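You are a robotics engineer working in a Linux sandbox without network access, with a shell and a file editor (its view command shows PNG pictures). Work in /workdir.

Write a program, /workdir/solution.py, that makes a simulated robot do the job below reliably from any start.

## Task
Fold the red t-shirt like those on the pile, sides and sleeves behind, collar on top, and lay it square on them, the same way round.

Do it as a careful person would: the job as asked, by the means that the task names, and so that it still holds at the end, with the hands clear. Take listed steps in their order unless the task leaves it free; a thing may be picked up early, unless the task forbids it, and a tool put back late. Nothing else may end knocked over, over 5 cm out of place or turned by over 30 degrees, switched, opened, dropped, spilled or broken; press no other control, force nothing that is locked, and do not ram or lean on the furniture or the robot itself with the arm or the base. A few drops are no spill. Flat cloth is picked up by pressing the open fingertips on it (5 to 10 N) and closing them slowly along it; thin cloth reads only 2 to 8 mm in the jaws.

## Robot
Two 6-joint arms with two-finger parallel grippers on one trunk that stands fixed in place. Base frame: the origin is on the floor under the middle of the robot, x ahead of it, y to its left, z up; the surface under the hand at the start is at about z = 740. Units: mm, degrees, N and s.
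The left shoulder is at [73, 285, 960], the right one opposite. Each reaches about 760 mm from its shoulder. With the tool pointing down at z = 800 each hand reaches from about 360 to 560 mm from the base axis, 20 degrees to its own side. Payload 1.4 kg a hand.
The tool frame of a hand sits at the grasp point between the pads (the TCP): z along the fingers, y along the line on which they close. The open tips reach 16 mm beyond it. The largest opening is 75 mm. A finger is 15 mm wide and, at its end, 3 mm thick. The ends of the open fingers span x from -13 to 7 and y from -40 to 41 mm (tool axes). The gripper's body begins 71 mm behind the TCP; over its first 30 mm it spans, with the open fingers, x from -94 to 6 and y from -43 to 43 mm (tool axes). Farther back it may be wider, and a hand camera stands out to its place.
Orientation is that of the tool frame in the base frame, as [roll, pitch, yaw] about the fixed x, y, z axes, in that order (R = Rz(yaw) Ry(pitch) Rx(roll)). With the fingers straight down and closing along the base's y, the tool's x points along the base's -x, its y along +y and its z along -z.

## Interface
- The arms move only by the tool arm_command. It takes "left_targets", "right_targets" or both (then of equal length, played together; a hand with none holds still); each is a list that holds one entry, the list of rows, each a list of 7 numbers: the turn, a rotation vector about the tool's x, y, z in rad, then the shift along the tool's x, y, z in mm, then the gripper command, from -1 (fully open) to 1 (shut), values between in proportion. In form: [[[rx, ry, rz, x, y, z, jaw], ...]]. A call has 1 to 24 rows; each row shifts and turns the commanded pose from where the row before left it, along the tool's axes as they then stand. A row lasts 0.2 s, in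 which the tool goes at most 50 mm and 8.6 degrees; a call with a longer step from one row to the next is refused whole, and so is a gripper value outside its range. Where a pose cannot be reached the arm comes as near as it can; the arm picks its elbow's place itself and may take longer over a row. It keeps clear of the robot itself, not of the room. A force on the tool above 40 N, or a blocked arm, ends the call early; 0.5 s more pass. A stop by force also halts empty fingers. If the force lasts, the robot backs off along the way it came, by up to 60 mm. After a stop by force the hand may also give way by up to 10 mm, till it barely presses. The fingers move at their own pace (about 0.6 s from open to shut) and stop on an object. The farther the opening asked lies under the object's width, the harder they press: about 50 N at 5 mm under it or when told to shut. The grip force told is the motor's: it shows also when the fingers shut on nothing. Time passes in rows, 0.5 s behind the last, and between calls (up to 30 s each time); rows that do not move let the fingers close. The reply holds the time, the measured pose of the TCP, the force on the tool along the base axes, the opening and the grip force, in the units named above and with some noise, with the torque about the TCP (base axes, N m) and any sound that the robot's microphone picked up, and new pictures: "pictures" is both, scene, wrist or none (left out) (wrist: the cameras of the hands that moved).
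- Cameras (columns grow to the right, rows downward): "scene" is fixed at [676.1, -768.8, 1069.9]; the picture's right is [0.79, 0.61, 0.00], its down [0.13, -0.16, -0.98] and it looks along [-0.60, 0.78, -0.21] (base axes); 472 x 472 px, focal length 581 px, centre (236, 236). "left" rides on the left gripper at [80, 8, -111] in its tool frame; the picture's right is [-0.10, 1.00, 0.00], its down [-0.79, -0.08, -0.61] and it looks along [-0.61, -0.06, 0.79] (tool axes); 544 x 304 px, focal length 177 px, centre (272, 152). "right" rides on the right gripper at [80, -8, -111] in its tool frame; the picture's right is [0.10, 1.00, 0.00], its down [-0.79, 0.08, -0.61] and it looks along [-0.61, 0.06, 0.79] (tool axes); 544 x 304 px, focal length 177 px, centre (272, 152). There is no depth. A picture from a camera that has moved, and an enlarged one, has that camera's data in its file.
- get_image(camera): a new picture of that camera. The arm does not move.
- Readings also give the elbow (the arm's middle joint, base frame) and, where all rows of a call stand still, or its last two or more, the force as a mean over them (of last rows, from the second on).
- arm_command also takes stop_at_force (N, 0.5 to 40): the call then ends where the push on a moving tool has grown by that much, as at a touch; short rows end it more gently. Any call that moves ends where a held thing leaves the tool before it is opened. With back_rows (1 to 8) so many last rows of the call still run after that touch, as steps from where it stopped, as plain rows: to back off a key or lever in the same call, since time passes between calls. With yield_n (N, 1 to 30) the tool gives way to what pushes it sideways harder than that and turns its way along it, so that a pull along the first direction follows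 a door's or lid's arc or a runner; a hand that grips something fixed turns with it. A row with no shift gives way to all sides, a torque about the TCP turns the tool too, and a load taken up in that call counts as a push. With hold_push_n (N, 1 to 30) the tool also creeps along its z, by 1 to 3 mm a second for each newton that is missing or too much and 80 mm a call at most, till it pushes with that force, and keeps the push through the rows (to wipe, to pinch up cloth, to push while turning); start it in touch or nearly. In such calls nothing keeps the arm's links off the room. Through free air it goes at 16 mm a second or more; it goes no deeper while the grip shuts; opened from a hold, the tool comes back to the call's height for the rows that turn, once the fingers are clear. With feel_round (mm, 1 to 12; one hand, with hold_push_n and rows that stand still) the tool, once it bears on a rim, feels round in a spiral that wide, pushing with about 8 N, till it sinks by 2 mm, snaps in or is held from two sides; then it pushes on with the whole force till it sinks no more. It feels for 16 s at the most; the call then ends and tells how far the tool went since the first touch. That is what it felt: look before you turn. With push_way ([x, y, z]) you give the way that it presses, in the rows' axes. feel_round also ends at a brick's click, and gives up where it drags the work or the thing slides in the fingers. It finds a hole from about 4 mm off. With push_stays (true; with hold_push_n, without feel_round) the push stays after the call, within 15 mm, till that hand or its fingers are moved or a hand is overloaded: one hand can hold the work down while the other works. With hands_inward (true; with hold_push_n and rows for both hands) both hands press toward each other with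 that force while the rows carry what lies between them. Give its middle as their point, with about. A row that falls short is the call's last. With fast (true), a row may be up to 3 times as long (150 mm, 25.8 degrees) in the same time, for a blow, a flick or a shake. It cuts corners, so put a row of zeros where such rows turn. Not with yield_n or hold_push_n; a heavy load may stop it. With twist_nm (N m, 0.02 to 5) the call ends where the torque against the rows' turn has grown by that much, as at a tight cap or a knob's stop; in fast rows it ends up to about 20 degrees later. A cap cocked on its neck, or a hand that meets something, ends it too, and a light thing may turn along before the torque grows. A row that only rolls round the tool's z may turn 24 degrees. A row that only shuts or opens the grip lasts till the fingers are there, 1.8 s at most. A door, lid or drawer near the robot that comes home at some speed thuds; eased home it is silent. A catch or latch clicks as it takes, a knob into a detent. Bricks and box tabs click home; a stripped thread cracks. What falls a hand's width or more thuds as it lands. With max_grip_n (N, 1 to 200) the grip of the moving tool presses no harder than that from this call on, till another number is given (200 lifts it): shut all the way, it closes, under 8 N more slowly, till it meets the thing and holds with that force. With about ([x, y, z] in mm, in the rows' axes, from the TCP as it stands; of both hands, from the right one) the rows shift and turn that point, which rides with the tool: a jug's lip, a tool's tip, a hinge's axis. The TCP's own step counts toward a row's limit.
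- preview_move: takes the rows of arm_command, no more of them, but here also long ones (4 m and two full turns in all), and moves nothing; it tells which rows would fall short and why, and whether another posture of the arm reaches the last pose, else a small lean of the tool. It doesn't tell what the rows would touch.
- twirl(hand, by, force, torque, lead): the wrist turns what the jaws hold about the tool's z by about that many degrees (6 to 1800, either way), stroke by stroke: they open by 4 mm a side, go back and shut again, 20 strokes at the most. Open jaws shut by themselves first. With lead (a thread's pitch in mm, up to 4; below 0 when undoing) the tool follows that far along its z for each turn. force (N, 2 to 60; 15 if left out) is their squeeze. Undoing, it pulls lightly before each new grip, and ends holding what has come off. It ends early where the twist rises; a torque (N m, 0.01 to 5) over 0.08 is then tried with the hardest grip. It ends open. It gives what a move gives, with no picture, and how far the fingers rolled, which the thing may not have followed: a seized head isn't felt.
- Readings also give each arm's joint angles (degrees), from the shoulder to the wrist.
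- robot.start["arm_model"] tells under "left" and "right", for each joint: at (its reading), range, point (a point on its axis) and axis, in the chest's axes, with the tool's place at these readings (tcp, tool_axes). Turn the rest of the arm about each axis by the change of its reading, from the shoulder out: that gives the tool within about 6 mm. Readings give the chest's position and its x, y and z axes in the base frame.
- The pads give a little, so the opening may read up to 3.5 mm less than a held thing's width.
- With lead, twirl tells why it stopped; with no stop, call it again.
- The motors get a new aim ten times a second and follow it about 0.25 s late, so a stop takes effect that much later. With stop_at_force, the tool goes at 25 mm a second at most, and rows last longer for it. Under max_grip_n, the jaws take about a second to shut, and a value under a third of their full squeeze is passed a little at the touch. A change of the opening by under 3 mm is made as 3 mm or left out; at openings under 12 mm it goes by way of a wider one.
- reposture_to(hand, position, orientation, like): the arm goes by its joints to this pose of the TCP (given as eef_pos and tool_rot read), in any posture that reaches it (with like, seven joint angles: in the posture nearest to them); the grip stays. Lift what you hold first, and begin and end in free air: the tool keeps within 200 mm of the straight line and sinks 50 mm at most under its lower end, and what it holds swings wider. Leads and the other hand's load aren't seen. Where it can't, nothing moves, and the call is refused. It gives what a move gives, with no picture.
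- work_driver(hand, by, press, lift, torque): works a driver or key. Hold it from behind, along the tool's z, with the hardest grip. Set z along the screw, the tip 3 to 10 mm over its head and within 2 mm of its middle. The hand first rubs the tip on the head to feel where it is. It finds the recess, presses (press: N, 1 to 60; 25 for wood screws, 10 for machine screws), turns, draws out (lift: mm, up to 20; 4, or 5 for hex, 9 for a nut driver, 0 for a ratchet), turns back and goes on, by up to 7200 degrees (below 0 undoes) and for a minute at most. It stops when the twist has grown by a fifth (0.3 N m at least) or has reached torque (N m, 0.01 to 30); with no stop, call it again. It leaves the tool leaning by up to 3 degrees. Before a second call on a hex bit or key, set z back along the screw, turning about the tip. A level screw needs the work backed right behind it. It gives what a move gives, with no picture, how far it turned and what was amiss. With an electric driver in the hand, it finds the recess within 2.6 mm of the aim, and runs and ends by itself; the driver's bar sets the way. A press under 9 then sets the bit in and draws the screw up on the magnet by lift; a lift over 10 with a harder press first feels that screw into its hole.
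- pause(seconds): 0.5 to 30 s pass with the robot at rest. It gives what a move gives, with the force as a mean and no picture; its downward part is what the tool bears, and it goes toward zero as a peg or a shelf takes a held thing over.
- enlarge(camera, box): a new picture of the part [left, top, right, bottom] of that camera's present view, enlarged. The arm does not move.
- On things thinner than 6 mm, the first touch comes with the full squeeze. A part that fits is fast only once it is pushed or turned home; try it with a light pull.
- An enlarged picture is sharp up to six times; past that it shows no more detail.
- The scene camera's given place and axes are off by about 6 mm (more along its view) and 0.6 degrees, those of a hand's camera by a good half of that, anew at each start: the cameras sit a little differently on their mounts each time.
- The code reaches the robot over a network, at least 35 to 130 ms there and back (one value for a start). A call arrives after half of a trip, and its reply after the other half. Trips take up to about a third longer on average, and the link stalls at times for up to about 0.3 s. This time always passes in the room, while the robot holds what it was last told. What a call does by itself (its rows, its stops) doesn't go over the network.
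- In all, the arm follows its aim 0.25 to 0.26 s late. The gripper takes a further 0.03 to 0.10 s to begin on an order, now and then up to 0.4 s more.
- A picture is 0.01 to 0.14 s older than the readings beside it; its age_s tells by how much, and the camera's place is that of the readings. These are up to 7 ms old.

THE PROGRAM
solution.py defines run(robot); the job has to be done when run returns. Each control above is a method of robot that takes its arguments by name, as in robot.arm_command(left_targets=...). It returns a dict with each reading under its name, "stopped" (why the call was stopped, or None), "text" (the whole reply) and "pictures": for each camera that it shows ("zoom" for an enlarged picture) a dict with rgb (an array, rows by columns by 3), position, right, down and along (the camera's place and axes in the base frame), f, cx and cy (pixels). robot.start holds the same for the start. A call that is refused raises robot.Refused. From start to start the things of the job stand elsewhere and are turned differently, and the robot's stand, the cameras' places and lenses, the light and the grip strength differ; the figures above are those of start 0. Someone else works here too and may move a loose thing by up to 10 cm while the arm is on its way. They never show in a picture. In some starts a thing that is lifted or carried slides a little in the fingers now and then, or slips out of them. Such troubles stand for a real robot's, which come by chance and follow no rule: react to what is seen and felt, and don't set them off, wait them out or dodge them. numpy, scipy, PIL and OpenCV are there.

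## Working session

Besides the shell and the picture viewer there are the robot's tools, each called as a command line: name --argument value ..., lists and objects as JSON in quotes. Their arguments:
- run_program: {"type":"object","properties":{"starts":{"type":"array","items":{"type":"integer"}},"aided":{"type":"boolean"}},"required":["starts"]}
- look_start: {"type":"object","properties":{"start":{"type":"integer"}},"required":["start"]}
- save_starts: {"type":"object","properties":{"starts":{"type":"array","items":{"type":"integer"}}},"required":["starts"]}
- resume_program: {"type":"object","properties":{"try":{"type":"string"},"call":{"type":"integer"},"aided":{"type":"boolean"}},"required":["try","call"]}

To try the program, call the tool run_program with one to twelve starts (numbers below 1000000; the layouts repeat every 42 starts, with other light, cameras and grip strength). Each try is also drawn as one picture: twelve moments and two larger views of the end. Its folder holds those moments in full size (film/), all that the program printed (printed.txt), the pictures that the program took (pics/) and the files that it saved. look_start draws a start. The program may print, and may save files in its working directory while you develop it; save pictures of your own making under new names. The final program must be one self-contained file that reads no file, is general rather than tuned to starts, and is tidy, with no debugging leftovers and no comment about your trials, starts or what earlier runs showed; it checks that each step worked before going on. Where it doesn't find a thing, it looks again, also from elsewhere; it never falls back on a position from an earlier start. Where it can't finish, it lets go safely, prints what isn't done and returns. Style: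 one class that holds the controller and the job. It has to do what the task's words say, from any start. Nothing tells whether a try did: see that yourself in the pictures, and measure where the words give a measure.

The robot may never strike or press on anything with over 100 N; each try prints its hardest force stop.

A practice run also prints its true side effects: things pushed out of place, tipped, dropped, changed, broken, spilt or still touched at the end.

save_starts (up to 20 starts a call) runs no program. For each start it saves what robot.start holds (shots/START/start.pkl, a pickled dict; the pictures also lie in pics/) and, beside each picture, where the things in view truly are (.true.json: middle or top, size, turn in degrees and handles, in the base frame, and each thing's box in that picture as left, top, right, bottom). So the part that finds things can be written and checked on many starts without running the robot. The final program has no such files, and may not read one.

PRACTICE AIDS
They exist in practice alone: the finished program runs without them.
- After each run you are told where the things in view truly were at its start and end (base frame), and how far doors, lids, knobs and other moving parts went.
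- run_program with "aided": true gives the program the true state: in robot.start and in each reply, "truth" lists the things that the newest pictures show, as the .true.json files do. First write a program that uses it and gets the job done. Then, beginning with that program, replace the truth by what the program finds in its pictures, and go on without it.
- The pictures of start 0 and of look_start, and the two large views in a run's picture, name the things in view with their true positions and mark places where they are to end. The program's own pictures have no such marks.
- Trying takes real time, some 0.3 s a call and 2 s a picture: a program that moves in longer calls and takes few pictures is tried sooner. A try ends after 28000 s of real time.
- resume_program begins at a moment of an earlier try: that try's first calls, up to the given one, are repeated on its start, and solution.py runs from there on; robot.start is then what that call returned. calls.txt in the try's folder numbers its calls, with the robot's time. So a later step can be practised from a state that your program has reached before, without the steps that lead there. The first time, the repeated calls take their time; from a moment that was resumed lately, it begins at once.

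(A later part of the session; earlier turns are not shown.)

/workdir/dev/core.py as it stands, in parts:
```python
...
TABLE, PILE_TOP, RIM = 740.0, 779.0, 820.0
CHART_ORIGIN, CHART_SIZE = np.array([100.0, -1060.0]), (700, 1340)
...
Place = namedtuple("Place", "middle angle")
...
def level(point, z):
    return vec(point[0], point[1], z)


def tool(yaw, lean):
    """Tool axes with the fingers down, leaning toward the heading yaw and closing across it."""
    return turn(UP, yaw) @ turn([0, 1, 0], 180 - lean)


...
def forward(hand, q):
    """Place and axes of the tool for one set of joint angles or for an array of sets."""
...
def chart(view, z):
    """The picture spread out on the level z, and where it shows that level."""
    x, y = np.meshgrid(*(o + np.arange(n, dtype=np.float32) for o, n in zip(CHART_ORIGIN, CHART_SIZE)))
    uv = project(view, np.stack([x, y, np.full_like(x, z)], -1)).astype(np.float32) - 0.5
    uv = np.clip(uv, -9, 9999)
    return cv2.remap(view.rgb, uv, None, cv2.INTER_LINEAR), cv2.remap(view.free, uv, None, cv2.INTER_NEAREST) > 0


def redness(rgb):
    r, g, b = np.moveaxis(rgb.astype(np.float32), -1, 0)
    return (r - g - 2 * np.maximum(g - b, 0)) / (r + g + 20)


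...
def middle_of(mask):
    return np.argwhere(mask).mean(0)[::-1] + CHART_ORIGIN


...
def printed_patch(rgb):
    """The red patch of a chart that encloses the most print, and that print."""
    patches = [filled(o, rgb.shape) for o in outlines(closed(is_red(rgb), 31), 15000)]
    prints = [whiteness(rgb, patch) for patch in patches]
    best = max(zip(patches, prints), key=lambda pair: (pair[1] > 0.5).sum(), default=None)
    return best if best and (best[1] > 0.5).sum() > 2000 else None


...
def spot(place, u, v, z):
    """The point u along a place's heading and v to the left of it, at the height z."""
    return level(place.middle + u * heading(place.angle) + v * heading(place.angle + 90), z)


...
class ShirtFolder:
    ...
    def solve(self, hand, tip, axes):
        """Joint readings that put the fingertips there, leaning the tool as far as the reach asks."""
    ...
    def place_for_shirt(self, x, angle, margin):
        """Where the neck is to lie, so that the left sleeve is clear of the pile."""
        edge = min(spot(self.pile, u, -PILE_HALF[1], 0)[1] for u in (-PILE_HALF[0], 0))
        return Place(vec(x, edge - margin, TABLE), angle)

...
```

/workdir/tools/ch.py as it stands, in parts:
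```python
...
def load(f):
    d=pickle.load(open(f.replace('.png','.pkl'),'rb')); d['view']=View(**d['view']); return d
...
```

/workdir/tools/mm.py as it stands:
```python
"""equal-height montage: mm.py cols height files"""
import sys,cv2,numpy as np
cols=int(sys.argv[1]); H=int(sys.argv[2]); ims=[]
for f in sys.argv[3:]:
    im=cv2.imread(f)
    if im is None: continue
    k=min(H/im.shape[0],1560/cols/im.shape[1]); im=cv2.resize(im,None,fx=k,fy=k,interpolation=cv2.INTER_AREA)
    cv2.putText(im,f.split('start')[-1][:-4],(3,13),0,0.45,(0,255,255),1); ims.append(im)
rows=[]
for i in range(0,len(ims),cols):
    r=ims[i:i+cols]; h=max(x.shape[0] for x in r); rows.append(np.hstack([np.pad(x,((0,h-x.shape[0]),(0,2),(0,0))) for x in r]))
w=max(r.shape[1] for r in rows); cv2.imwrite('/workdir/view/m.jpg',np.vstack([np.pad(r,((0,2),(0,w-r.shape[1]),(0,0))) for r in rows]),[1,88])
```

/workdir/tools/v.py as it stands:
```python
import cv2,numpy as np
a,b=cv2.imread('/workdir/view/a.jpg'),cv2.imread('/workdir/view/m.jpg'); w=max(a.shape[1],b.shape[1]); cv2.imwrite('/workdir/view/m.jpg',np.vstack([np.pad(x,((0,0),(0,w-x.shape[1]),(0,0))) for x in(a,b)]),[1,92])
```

View /workdir/view/m.jpg

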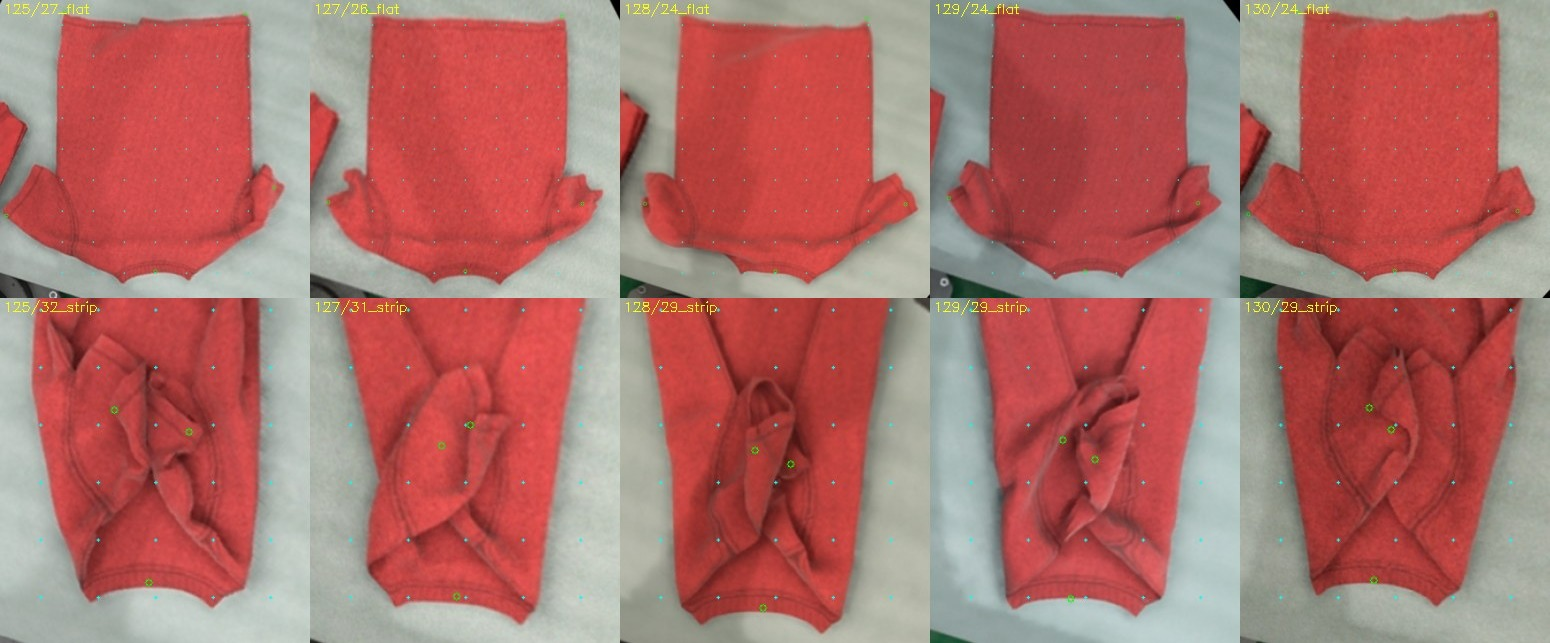

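```bash
cd /workdir && python3 - <<'EOF'
import sys,glob; sys.path[:0]=['/workdir/dev','/workdir/tools']
from ch import *
shots=[]
for f in sorted(glob.glob('runs/016_start122/*_cal.pkl')):
    d=load(f); shots.append(printed_patch(chart(d['view'],PILE_TOP)[0])[1])
ims=[]
pat=[cv2.getRectSubPix(w,(161,161),tuple(middle_of(w>.5)-CHART_ORIGIN)) for w in shots]
for p in pat[::3]:
    sc=[]
    for w in shots:
        warp=np.float32(np.c_[np.eye(2),middle_of(w>.5)-CHART_ORIGIN-80])
        try:
            for b in(4,2): s,warp=cv2.findTransformECC(cv2.GaussianBlur(p,(0,0),b),cv2.GaussianBlur(w,(0,0),b),warp,cv2.MOTION_AFFINE)
        except cv2.error: s=0
        sc.append(round(s,2))
    print(sc)
cv2.imwrite('view/a.jpg',np.hstack([cv2.resize((p*255).astype(np.uint8),(130,130)) for p in pat]))
fs=[]
for n in (125,127,130):
    fs+=sorted(glob.glob(f'runs/016_start{n}/*_lift.png'))
open('/tmp/fs','w').write(' '.join(fs))
EOF
python3 tools/mm.py 3 290 $(cat /tmp/fs); python3 tools/v.py
```

```text
[1.0, 0.71, 0.7, 0.79, 0.79, 0.67, 0.69, 0.67, 0.65, 0.65, 0.65, 0.67]
[0.77, 0.88, 0.88, 1.0, 1.0, 0.88, 0.85, 0.84, 0.84, 0.85, 0.84, 0.84]
[0.67, 0.97, 0.97, 0.85, 0.85, 0.97, 1.0, 1.0, 0.98, 0.97, 0.98, 1.0]
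[0.64, 0.96, 0.96, 0.86, 0.85, 0.97, 0.97, 0.98, 1.0, 1.0, 1.0, 0.98]
```

View /workdir/view/m.jpg

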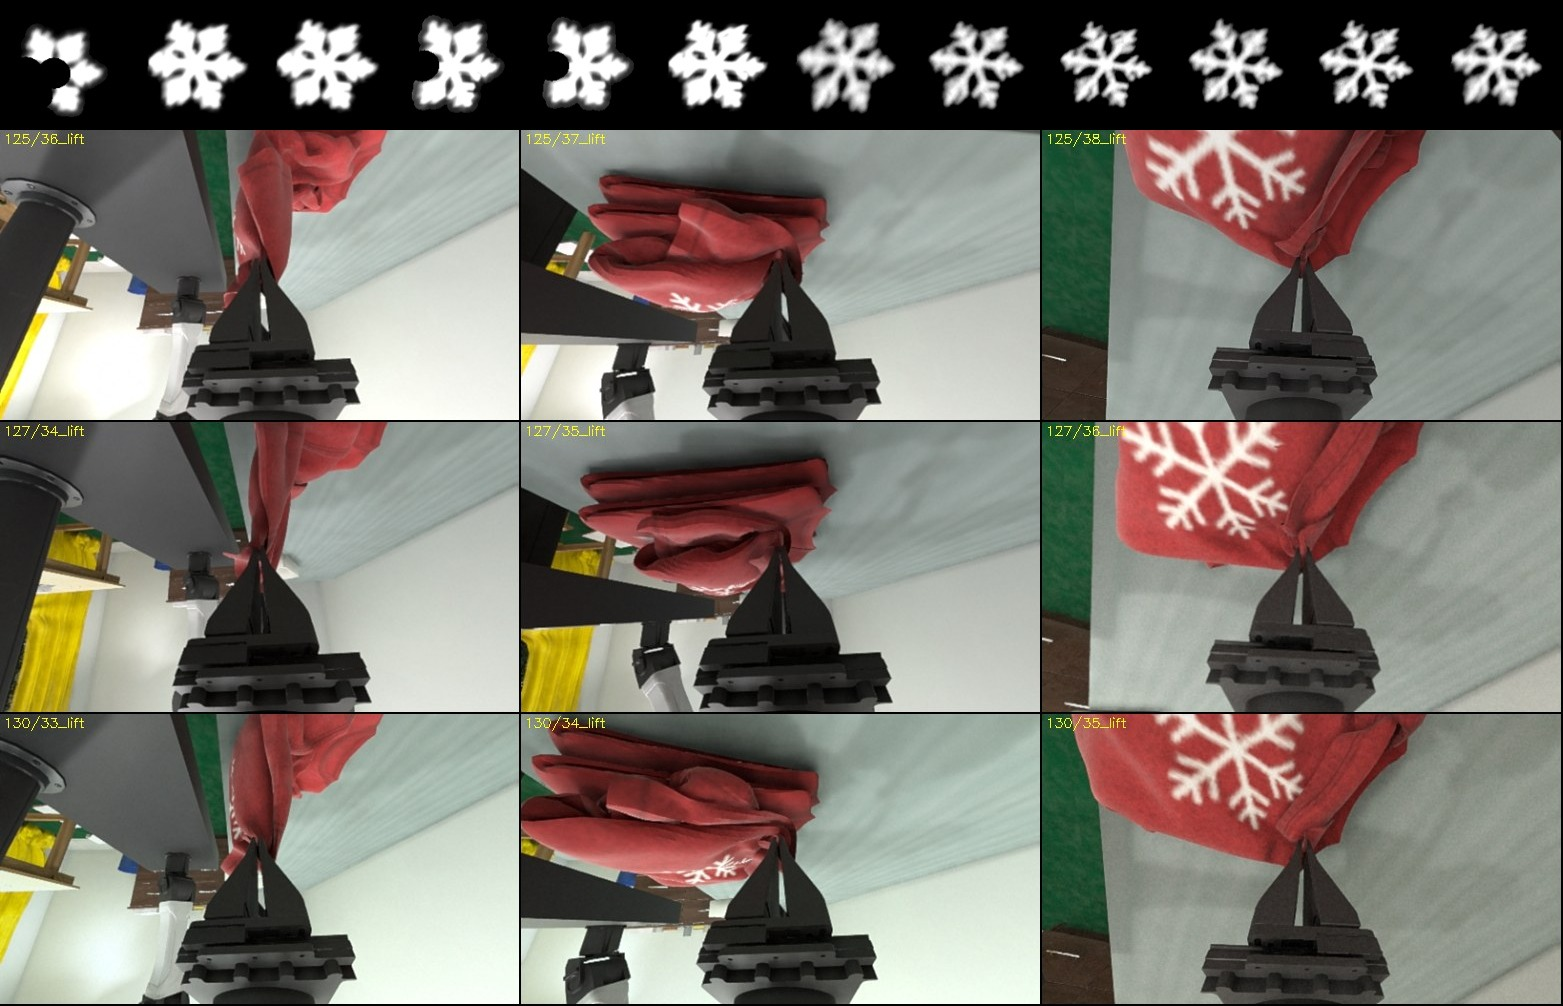

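```bash
cd /workdir && cat > tools/wb.py <<'EOF'
import sys,glob,os; sys.path[:0]=['/workdir/dev','/workdir/tools']
from ch import *
def gains(rgb):
    light=rgb.min(2); grey=np.median(rgb[light>=np.percentile(light,60)],0); return grey.min()/grey
for run in sorted(glob.glob('runs/01[456]_*')):
    out=[]
    for f in sorted(glob.glob(run+'/*_cal.pkl'))[1::6]:
        d=load(f); h=d['hand']; p=glob.glob(f'{run}/pics/000_{h}.png')
        rgb0=cv2.imread(p[0])[...,::-1] if p else d['view'].rgb
        g=gains(rgb0); rgb=chart(d['view'],PILE_TOP)[0]; patch,white=printed_patch(rgb); b=np.uint8(rgb*g)
        m=patch&(white<.1); w=white>.9
        out+=[h[0],bool(p),g.round(2),'%.2f>%.2f'%(np.median(redness(rgb)[m]),np.median(redness(b)[m])),'%.2f>%.2f'%(np.percentile(redness(rgb)[w],10),np.percentile(redness(b)[w],10))]
    print(run[5:],*out)
EOF
python3 -W ignore tools/wb.py; ls runs/016_start122/pics | head
```

```text
014_start100 l True [0.96 0.92 1.  ] 0.46>0.48 -0.01>0.05 r True [0.9  0.91 1.  ] 0.43>0.45 -0.05>0.01
014_start101 l True [1.   0.94 0.98] 0.45>0.48 -0.01>0.05 r True [1.   0.93 0.96] 0.41>0.44 -0.01>0.04
014_start102 l True [0.93 0.9  1.  ] 0.44>0.48 -0.04>0.05 r True [0.92 0.89 1.  ] 0.39>0.44 -0.04>0.07
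014_start103 l True [1.   0.93 0.92] 0.45>0.48 0.01>0.04 r True [1.   0.91 0.87] 0.40>0.44 0.01>0.05
014_start104 l True [1.   0.93 0.94] 0.45>0.48 -0.00>0.04 r True [1.   0.94 0.97] 0.41>0.44 0.00>0.06
014_start105 l True [1.   0.92 0.94] 0.45>0.48 -0.00>0.04 r True [1.   0.9  0.91] 0.41>0.45 0.01>0.06
014_start106 l True [0.96 0.92 1.  ] 0.45>0.48 -0.02>0.05 r True [0.92 0.88 1.  ] 0.40>0.45 -0.05>0.07
014_start107 l True [0.99 0.94 1.  ] 0.46>0.48 -0.01>0.05 r True [1.   0.92 0.93] 0.41>0.44 -0.00>0.05
014_start96 l True [1.   0.93 0.96] 0.45>0.48 0.01>0.05 r True [0.91 0.92 1.  ] 0.41>0.43 -0.01>0.05
014_start97 l True [0.98 0.94 1.  ] 0.45>0.48 -0.01>0.05 r True [1.   0.92 0.97] 0.40>0.44 -0.02>0.05
014_start98 l True [1.   0.92 0.93] 0.45>0.48 0.00>0.04 r True [1.   0.92 0.93] 0.42>0.45 0.00>0.05
014_start99 l True [0.98 0.96 1.  ] 0.46>0.47 0.00>0.03 r True [0.99 0.96 1.  ] 0.43>0.45 -0.00>0.05
015_start108 l True [0.98 0.94 1.  ] 0.46>0.48 -0.02>0.02 r True [1.   0.94 0.97] 0.42>0.45 -0.01>0.03
015_start109 l True [1.   0.94 0.99] 0.44>0.47 -0.01>0.03 r True [1.   0.94 0.98] 0.41>0.44 -0.02>0.03
015_start110 l True [1.   0.91 0.94] 0.45>0.48 -0.00>0.06 r True [1.   0.94 1.  ] 0.42>0.45 -0.01>0.07
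015_start111 l True [1.   0.89 0.89] 0.45>0.49 0.01>0.07 r True [1.   0.89 0.89] 0.40>0.45 0.01>0.06
015_start112 l True [0.97 0.94 1.  ] 0.46>0.48 0.00>0.05 r True [0.99 0.95 1.  ] 0.42>0.44 -0.02>0.02
015_start113 l True [0.99 0.94 1.  ] 0.46>0.48 -0.03>0.03 r True [1.   0.92 0.93] 0.42>0.45 0.01>0.06
015_start114 l True [1.   0.94 0.99] 0.44>0.48 -0.02>0.04 r True [0.96 0.92 1.  ] 0.40>0.45 -0.03>0.04
015_start115 l True [1.   0.88 0.89] 0.44>0.48 0.00>0.06 r True [1.   0.94 1.  ] 0.41>0.45 -0.02>0.06
015_start116 l True [1.   0.96 0.98] 0.46>0.48 -0.00>0.02 r True [1.   0.95 0.97] 0.41>0.43 -0.01>0.03
015_start117 l True [0.99 0.98 1.  ] 0.47>0.47 0.01>0.03 r True [1.   0.92 0.94] 0.41>0.44 -0.00>0.04
015_start118 l True [1.   0.91 0.92] 0.45>0.48 0.01>0.06 r True [1.   0.92 0.94] 0.41>0.44 0.01>0.06
015_start119 l True [1.   0.92 0.99] 0.45>0.49 -0.01>0.07 r True [1.   0.92 0.96] 0.42>0.45 -0.01>0.07
016_start120 l True [0.98 0.95 1.  ] 0.45>0.46 -0.01>0.01 r True [0.96 0.92 1.  ] 0.40>0.43 -0.03>0.04
016_start121 l True [1.   0.95 0.98] 0.46>0.48 0.00>0.04 r True [1.   0.94 0.96] 0.41>0.44 0.00>0.04
016_start122 l True [1.   0.64 0.54] 0.30>0.47 -0.10>-0.01 r True [1.   0.93 0.98] 0.41>0.45 -0.01>0.07
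016_start123 l True [0.94 0.94 1.  ] 0.48>0.48 -0.00>0.04 r True [1.   0.95 0.96] 0.42>0.45 0.01>0.05
016_start124 l True [0.95 0.94 1.  ] 0.47>0.48 0.00>0.05 r True [1.   0.92 0.95] 0.41>0.44 -0.00>0.06
016_start125 l True [1.   0.95 0.98] 0.46>0.48 -0.01>0.03 r True [1.   0.94 0.98] 0.42>0.44 0.00>0.05
016_start127 l True [1.   0.95 0.98] 0.46>0.48 0.01>0.05 r True [0.99 0.95 1.  ] 0.42>0.44 -0.01>0.05
016_start128 l True [1.   0.91 0.98] 0.44>0.48 -0.03>0.05 r True [0.93 0.91 1.  ] 0.40>0.44 -0.01>0.06
016_start129 l True [1.   0.94 0.95] 0.45>0.48 0.01>0.04 r True [1.   0.91 0.93] 0.41>0.44 0.00>0.06
016_start130 l True [0.99 0.93 1.  ] 0.43>0.47 -0.02>0.03 r True [0.96 0.93 1.  ] 0.41>0.44 -0.02>0.05
016_start131 l True [0.99 0.94 1.  ] 0.46>0.48 -0.00>0.06 r True [1.   0.88 0.87] 0.39>0.44 -0.00>0.06
016_start132 l True [1.   0.88 0.9 ] 0.44>0.48 -0.00>0.06 r True [1.   0.91 0.94] 0.40>0.44 -0.01>0.06
000_left.json
000_left.png
000_right.json
000_right.png
000_scene.json
000_scene.png
004_left.json
004_left.png
006_left.json
006_left.png
```

```bash
cd /workdir && tail -n 5 runs/016_start121/trace.txt | cut -c1-200; grep -n "blocked" -r runs/016_start121/calls.txt runs/016_start121/log.txt | cut -c1-600; tail -n 2 runs/016_start121/calls.txt | cut -c1-900; grep -n "rolls\|roll" dev/core15.py dev/exp15.py | cut -c1-220; python3 - <<'EOF'
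import sys,glob; sys.path[:0]=['/workdir/dev','/workdir/tools']
from ch import *
for run in sorted(glob.glob('runs/01[456]_*')):
    fs=sorted(glob.glob(run+'/*.pkl')); 
    if len(fs)<16: continue
    a=load(fs[5])['things']; b=[f for f in fs if '_basket' in f]; c=[f for f in fs if '_aside' in f]; z=load(fs[-1])['things']
    if not b or not c: continue
    b=load(b[-1])['things']; c=load(c[-1])['things']
    print(run[5:], np.subtract(b['basket']['centre'],a['basket']['centre'])[:2], np.array(c['basket']['centre'][:2]), np.subtract(z['pile']['centre'],a['pile']['centre'])[:2], end=' | ')
EOF
```

```text
82 arm shake 156.1 1506 L [262, -201, 753] [-1.5, 0.8, 7.4] 2.7 50.5 R [397, -426, 759] [-0.1, -0.1, 0.5] 46.4 0.1 | [[562.0, -27.0, 748.0], [323.0, -202.0, 756.0], [480.0, -486.0, 742.0], [235.0, -10
83 arm shake 160.2 1587 L [262, -201, 753] [0.6, 0.7, 5.2] 2.7 50.6 R [400, -428, 743] [-0.6, 0.5, 5.9] 3.5 51.3 | [[558.0, -26.0, 748.0], [324.0, -204.0, 757.0], [474.0, -490.0, 742.0], [235.0, -107.
84 arm shake 161.0 1596 L [261, -195, 762] [-0.8, 2.1, -0.2] 2.7 50.9 R [397, -426, 761] [2.0, -0.6, -1.0] 3.5 51.0 | [[558.0, -26.0, 748.0], [324.0, -204.0, 757.0], [465.0, -490.0, 745.0], [234.0, -1
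85 arm shake 164.1 1629 L [403, -187, 1130] [-1.7, 2.2, -3.6] 2.7 51.1 R [491, -438, 1141] [-2.1, 1.1, -2.5] 3.5 50.8 | [[441.0, -249.0, 764.0], [534.0, -515.0, 841.0], [509.0, -512.0, 1146.0], [411.0
86 arm shake 167.4 1669 L [610, -114, 1115] [-0.7, -1.0, -0.5] 2.7 51.6 R [706, -364, 1089] [-2.0, 0.8, -0.1] 3.5 50.1 | [[660.0, -125.0, 750.0], [723.0, -409.0, 783.0], [710.0, -436.0, 1081.0], [612.
runs/016_start121/log.txt:14:  stopped shake stopped in row 9 (right hand): the arm was blocked; the commanded pose is now the measured one
runs/016_start121/log.txt:38:core.Setback: stopped in row 9 (right hand): the arm was blocked
85 164.1 s arm_command
86 167.4 s arm_command
dev/core15.py:565:    def upright(self, hand, tip, lean=0.0, roll=0.0):
dev/core15.py:567:        return tip, self.pose(hand, self.solve(hand, tip, tool(bearing(hand, tip), lean) @ turn(UP, roll)))[1]
014_start100 [0. 0.] [ 332. -838.] [0. 0.] | 014_start101 [0. 0.] [ 332. -841.] [0. 0.] | 014_start102 [0. 0.] [ 322. -844.] [0. 0.] | 014_start103 [0. 0.] [ 323. -832.] [0. 0.] | 014_start104 [0. 0.] [ 332. -852.] [0. 0.] | 014_start105 [0. 0.] [ 326. -841.] [0. 0.] | 014_start106 [0. 0.] [ 327. -825.] [0. 0.] | 014_start107 [0. 0.] [ 323. -829.] [0. 0.] | 014_start96 [0. 0.] [ 325. -842.] [0. 0.] | 014_start97 [0. 0.] [ 335. -836.] [0. 0.] | 014_start98 [0. 0.] [ 326. -842.] [0. 0.] | 014_start99 [0. 0.] [ 330. -836.] [0. 0.] | 015_start108 [0. 0.] [ 323. -834.] [0. 0.] | 015_start109 [0. 0.] [ 323. -837.] [0. 0.] | 015_start111 [0. 0.] [ 321. -830.] [0. 0.] | 015_start112 [0. 0.] [ 326. -835.] [0. 0.] | 015_start113 [0. 0.] [ 322. -838.] [0. 0.] | 015_start114 [0. 0.] [ 324. -843.] [0. 0.] | 015_start115 [0. 0.] [ 322. -833.] [0. 0.] | 015_start116 [0. 0.] [ 328. -842.] [0. 0.] | 015_start117 [0. 0.] [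 329. -841.] [0. 0.] | 015_start118 [0. 0.] [ 322. -841.] [0. 0.] | 015_start119 [0. 0.] [ 326. -838.] [0. 0.] | 016_start120 [0. 0.] [ 316. -831.] [0. 0.] | 016_start121 [0. 0.] [ 329. -847.] [0. 0.] | 016_start123 [0. 0.] [ 323. -845.] [0. 0.] | 016_start124 [0. 0.] [ 317. -824.] [0. 0.] | 016_start125 [0. 0.] [ 319. -833.] [0. 0.] | 016_start127 [0. 0.] [ 325. -840.] [0. 0.] | 016_start128 [0. 0.] [ 325. -837.] [0. 0.] | 016_start129 [0. 0.] [ 316. -831.] [0. 0.] | 016_start130 [0. 0.] [ 327. -846.] [0. 0.] | 016_start131 [0. 0.] [ 332. -841.] [0. 0.] | 016_start132 [0. 0.] [ 323. -838.] [0. 0.] | 
```

```bash
cd /workdir && grep -h "shake hangs" runs/016_start*/log.txt | cut -c1-200; grep -h -E "lay (ready|laid)|first open|caught" runs/016_start*/log.txt | cut -c1-170; grep -E "caught|lay |first" runs/015_start114/log.txt | cut -c1-220; grep -n "def spread" -A22 dev/core15.py | grep -n upright; sed -n 1,14p runs/016_start121/log.txt | cut -c1-200
```

```text
149 shake hangs [[423, 132, 373], [423, -137, 358]] [[479, 69, 35], [425, -214, 103], [409, -190, 402], [398, 163, 268], [405, 7, 312]]
154 shake hangs [[424, 133, 371], [422, -137, 379]] [[477, 76, 7], [455, -210, 75], [434, -204, 400], [457, 196, 283], [398, 3, 327]]
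158 shake hangs [[422, 134, 371], [426, -137, 375]] [[467, 79, 6], [451, -211, 70], [411, -194, 370], [451, 182, 278], [396, 0, 326]]
153 shake hangs [[421, 132, 374], [425, -136, 378]] [[466, 82, 10], [447, -210, 77], [464, -173, 410], [430, 182, 281], [389, -1, 333]]
151 shake hangs [[420, 133, 379], [427, -136, 362]] [[457, 57, 23], [478, -139, 103], [407, -191, 406], [416, 200, 292], [378, 2, 366]]
161 shake hangs [[423, 134, 371], [428, -136, 380]] [[471, 105, 18], [453, -197, 73], [400, -178, 370], [428, 201, 292], [395, 10, 329]]
166 shake hangs [[422, 132, 375], [424, -137, 375]] [[439, 82, 12], [429, -208, 75], [397, -189, 354], [429, 191, 275], [398, 2, 323]]
115 hang caught [ 24.   1. -18.] span 399
124 hang caught [ 28.   3. -18.] span 398
130 lay ready [[200, 348, 335], [-112, 68, 321]] [[220, 360, 344], [61, 274, 135], [-114, 69, 319], [137, 318, 29], [-46, 155, 103]]
134 lay laid [[410, 108, 24], [102, -176, 18]] [[427, 130, 30], [146, 146, 17], [103, -174, 13], [133, 267, 29], [15, 52, 4]]
146 first open 0.63 neck [12, 50] 30.6 misfit 0.30 [[420, 108, 8], [124, 108, 17], [108, -219, 3], [100, 228, 29], [-1, 5, 2]] 74060
134 hang caught [ 23.   1. -26.] span 403
113 hang caught [ 24.  -1. -20.] span 408
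118 lay ready [[199, 346, 332], [-121, 59, 321]] [[214, 358, 345], [51, 290, 184], [-113, 64, 318], [117, 325, 44], [-51, 144, 110]]
122 lay laid [[411, 107, 25], [99, -184, 21]] [[420, 123, 39], [178, 120, 20], [105, -179, 14], [125, 266, 6], [10, 31, 3]]
129 first open 0.69 neck [23, 18] 33.3 misfit 0.40 [[411, 126, 5], [150, 108, 20], [87, -191, 1], [90, 252, 5], [-15, 13, 2]] 82135
110 hang caught [ 17.   4. -29.] span 395
115 lay ready [[198, 346, 331], [-109, 69, 320]] [[213, 362, 351], [44, 278, 149], [-105, 75, 320], [123, 310, 29], [-52, 143, 110]]
118 lay laid [[411, 107, 32], [104, -167, 16]] [[418, 127, 53], [159, 131, 24], [110, -165, 14], [137, 271, 7], [20, 37, 4]]
129 first open 0.65 neck [14, 37] 31.6 misfit 0.28 [[430, 108, 3], [138, 106, 24], [110, -193, 5], [104, 243, 6], [4, 2, 2]] 74426
115 hang caught [ 25.   3. -21.] span 398
120 lay ready [[196, 346, 334], [-115, 66, 321]] [[214, 359, 347], [50, 274, 155], [-107, 68, 318], [118, 307, 21], [-53, 136, 103]]
123 lay laid [[409, 112, 21], [105, -174, 19]] [[423, 134, 32], [158, 130, 22], [116, -172, 15], [126, 261, 6], [13, 31, 2]]
133 first open 0.63 neck [7, 33] 32.6 misfit 0.43 [[427, 125, 5], [145, 106, 21], [123, -201, 4], [105, 235, 6], [4, 0, 2]] 72446
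118 hang caught [26.  4. -2.] span 400
123 lay ready [[198, 347, 332], [-116, 66, 320]] [[215, 350, 330], [48, 273, 154], [-112, 67, 317], [115, 293, 12], [-62, 134, 104]]
126 lay laid [[410, 111, 18], [102, -171, 18]] [[426, 129, 10], [165, 131, 24], [110, -170, 12], [110, 272, 5], [8, 31, 2]]
134 first open 0.66 neck [4, 35] 34.8 misfit 0.22 [[429, 98, 8], [162, 98, 26], [111, -207, 2], [102, 239, 5], [3, -1, 2]] 92389
107 hang caught [ 24.   1. -28.] span 403
112 lay ready [[198, 344, 337], [-112, 65, 322]] [[214, 362, 351], [43, 267, 190], [-111, 69, 317], [109, 306, 46], [-64, 136, 120]]
115 lay laid [[412, 114, 22], [95, -175, 14]] [[425, 137, 37], [175, 84, 19], [106, -186, 20], [112, 233, 1], [9, -5, 2]]
124 first open 0.7 neck [5, -14] 35.4 misfit 0.39 [[431, 150, 7], [169, 99, 18], [104, -178, 14], [104, 248, 1], [4, 9, 2]] 82887
117 hang caught [ 31.   5. -14.] span 390
123 lay ready [[195, 346, 335], [-104, 75, 321]] [[222, 359, 340], [59, 267, 180], [-100, 78, 323], [111, 298, 29], [-62, 139, 121]]
126 lay laid [[413, 109, 28], [104, -172, 21]] [[438, 117, 50], [198, 95, 19], [110, -173, 20], [135, 245, 3], [23, 9, 4]]
135 first open 0.71 neck [19, 7] 33.5 misfit 0.31 [[437, 127, 3], [175, 96, 19], [94, -191, 13], [106, 243, 3], [3, 3, 2]] 75651
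128 hang caught [ 26.   1. -23.] span 396
134 lay ready [[198, 346, 337], [-112, 68, 322]] [[216, 361, 351], [60, 287, 134], [-100, 73, 320], [141, 319, 27], [-40, 155, 100]]
138 lay laid [[409, 105, 30], [103, -170, 17]] [[424, 132, 40], [154, 154, 10], [116, -162, 14], [142, 271, 37], [20, 61, 2]]
145 first open 0.61 neck [17, 61] 30.6 misfit 0.40 [[426, 96, 2], [128, 106, 10], [119, -217, 7], [105, 220, 38], [2, 1, 2]] 82179
113 hang caught [ 27.  -2. -26.] span 395
122 hang caught 1.9 [ 4.4 -9.   6.2] span 406.2091789086786
122 lay aim Place(middle=array([ 297. , -423.1,  740. ]), angle=36.0)
127 lay ready [ 254.1  -27.6 1072.4] [ 168.5 -441.6 1061.2] [[254, -38, 1063], [202, -243, 865], [164, -436, 1062], [227, -39, 1099], [124, -235, 1028]]
131 lay laid [564.6 -89.9 756. ] [ 478.5 -517.2  758.7] [[559, -97, 741], [316, -307, 749], [481, -514, 760], [541, -105, 781], [422, -309, 746]]
142 first open 0.43 neck [ 427.9 -424.1  740. ] 31.3 misfit 1.79 err [   0.2 -120.3   -6. ] [[278, 214, 2], [-35, 158, 9], [-4, -116, 13], [277, 200, 20], [62, 103, 6]]
142 first edges [145.  88.  16.  -0.  -0.  -0.  -0.  -0.] [177. 193. 208.   0.   0.   0.   0.   0.]
142 first fallback
9:674-            self.travel({hand: [self.upright(hand, level(middle, TABLE + z) + SIDE[hand] * span / 2 * heading(a + 90),
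0 cal (-100, 0, 86, 1, 46, 14, 55)
54 cal off [0.5 6.1 0. ] rms 0.36 12 [ 0.1 -0.3 -0.3 -0.1 -0.9  0.  -2.1 -3.8  2.9] [-0.  -0.   0.1  6.7  0.2 -2.7  0.1  1.1  0.7]
60 pile [358.2  -3.8 779. ] [-1, -2, -8] 0.2
95 heap corner 2 error [-6.5  7.9  1. ]
105 heap pinch r [ 237. -795.  758.] slide [ 2.  2. -2.] lean 10 r 526 t 3.9 6.9 3.1 52.0
120 hang corner 0 error [-2.8  1.7 10.2]
124 hang caught [ 28.   3. -18.] span 398
130 lay ready [[200, 348, 335], [-112, 68, 321]] [[220, 360, 344], [61, 274, 135], [-114, 69, 319], [137, 318, 29], [-46, 155, 103]]
134 lay laid [[410, 108, 24], [102, -176, 18]] [[427, 130, 30], [146, 146, 17], [103, -174, 13], [133, 267, 29], [15, 52, 4]]
146 first open 0.63 neck [12, 50] 30.6 misfit 0.30 [[420, 108, 8], [124, 108, 17], [108, -219, 3], [100, 228, 29], [-1, 5, 2]] 74060
146 first edges [125 175 240 212 107   0   0   0] [129 182 229 185 170   0   0   0]
156 shake pinch l [ 262. -200.  764.] slide [  2.   0. -12.] lean 33 r 539 t 4.7 7.4 2.7 50.5
160 shake pinch r [ 397. -426.  759.] slide [  3.  -0. -15.] lean 11 r 360 t 4.1 5.9 3.5 51.3
  stopped shake stopped in row 9 (right hand): the arm was blocked; the commanded pose is now the measured one
```

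```bash
cd /workdir && python3 - <<'EOF'
import sys,glob; sys.path[:0]=['/workdir/dev','/workdir/tools']
from ch import *
np.set_printoptions(precision=0,suppress=True,linewidth=200)
for n in (121,124,125):
    d=load(sorted(glob.glob(f'runs/016_start{n}/*_first.pkl'))[-1])
    class F(ShirtFolder):
        def __init__(s): s.error=d['error']
    s=F(); P=d['things']['pile']; s.pile=Place(level(np.array(P['centre'])+d['off'],779),P['yaw']+90); goal=s.place_for_shirt(262,20,268)
    axes=tool(20-65,10); print(n,d['error']['right'][:6].round(1))
    for u,z in zip(np.linspace(200,425,8),np.linspace(400,372,8)):
        q=s.solve('right',spot(goal,u,-136,740+z),axes); print('  ',int(u),q,np.degrees(np.arccos(-forward('right',q)[1][2,2])).round())
d=pickle.load(open('shots/0/start.pkl','rb')); print([ (j['at'],j['range']) for j in d['arm_model']['right']['joints']] if 'joints' in d['arm_model']['right'] else d['arm_model']['right'])
EOF
```

```text
121 [-0. -0.  0.  7.  0. -3.]
   200 [-22.  27.  30.  79.  92.  26.] 43.0
   232 [-19.  29.  31.  74.  93.  29.] 46.0
   264 [-17.  31.  31.  69.  93.  31.] 49.0
   296 [-15.  34.  30.  65.  93.  34.] 51.0
   328 [-13.  34.  33.  57.  94.  35.] 55.0
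   360 [-11.  36.  35.  50.  94.  37.] 59.0
   392 [-9. 38. 35. 44. 94. 39.] 63.0
   425 [-8. 42. 33. 38. 94. 40.] 67.0
124 [ 0. -0. -1. -4. -2. -2.]
   200 [-15.  30.  31.  85.  97.  32.] 35.0
   232 [-13.  33.  29.  81.  98.  34.] 38.0
   264 [-11.  33.  33.  73.  98.  36.] 42.0
   296 [-9. 35. 35. 66. 98. 38.] 45.0
   328 [-7. 40. 29. 63. 98. 39.] 48.0
   360 [-6. 40. 35. 53. 98. 41.] 53.0
   392 [-5. 45. 31. 48. 99. 42.] 57.0
   425 [-4. 48. 31. 40. 99. 43.] 62.0
125 [ 0. -0.  0. -1.  1.  0.]
   200 [-16.  27.  35.  82.  93.  29.] 37.0
   232 [-14.  29.  34.  77.  94.  31.] 40.0
   264 [-12.  33.  32.  73.  94.  33.] 42.0
   296 [-10.  34.  34.  66.  94.  35.] 46.0
   328 [-8. 39. 29. 63. 94. 37.] 49.0
   360 [-7. 39. 35. 53. 95. 38.] 54.0
   392 [-6. 43. 32. 47. 95. 40.] 58.0
   425 [-4. 45. 33. 39. 95. 41.] 63.0
{'at': [-17.72, -4.31, 0.0, 107.37, 76.92, 89.83, -18.03], 'range': [[-148.0, 173.0], [-88.0, 118.0], [0.0, 0.0], [2.0, 175.0], [-88.0, 88.0], [2.0, 178.0], [-118.0, 118.0]], 'point': [[60.0, -300.0, -40.9], [79.1, -306.1, 0.0], [79.1, -306.1, 0.0], [60.1, -300.0, 263.3], [300.4, -376.8, 266.4], [338.0, -388.9, 192.4], [300.5, -376.7, 157.1]], 'axis': [[0.0, 0.0, 1.0], [0.3044, 0.9525, 0.0], [0.0, 0.0, 0.0], [0.3044, 0.9525, 0.0], [0.3044, 0.9525, 0.0], [-0.9525, 0.3044, -0.0004], [0.0013, 0.0028, -1.0]], 'slides': [False, False, False, False, False, False, False], 'tcp': [256.6, -376.6, 26.0], 'tool_axes': [[-1.0, -0.0054, -0.0013], [-0.0054, 1.0, 0.0027], [0.0013, 0.0028, -1.0]]}
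```

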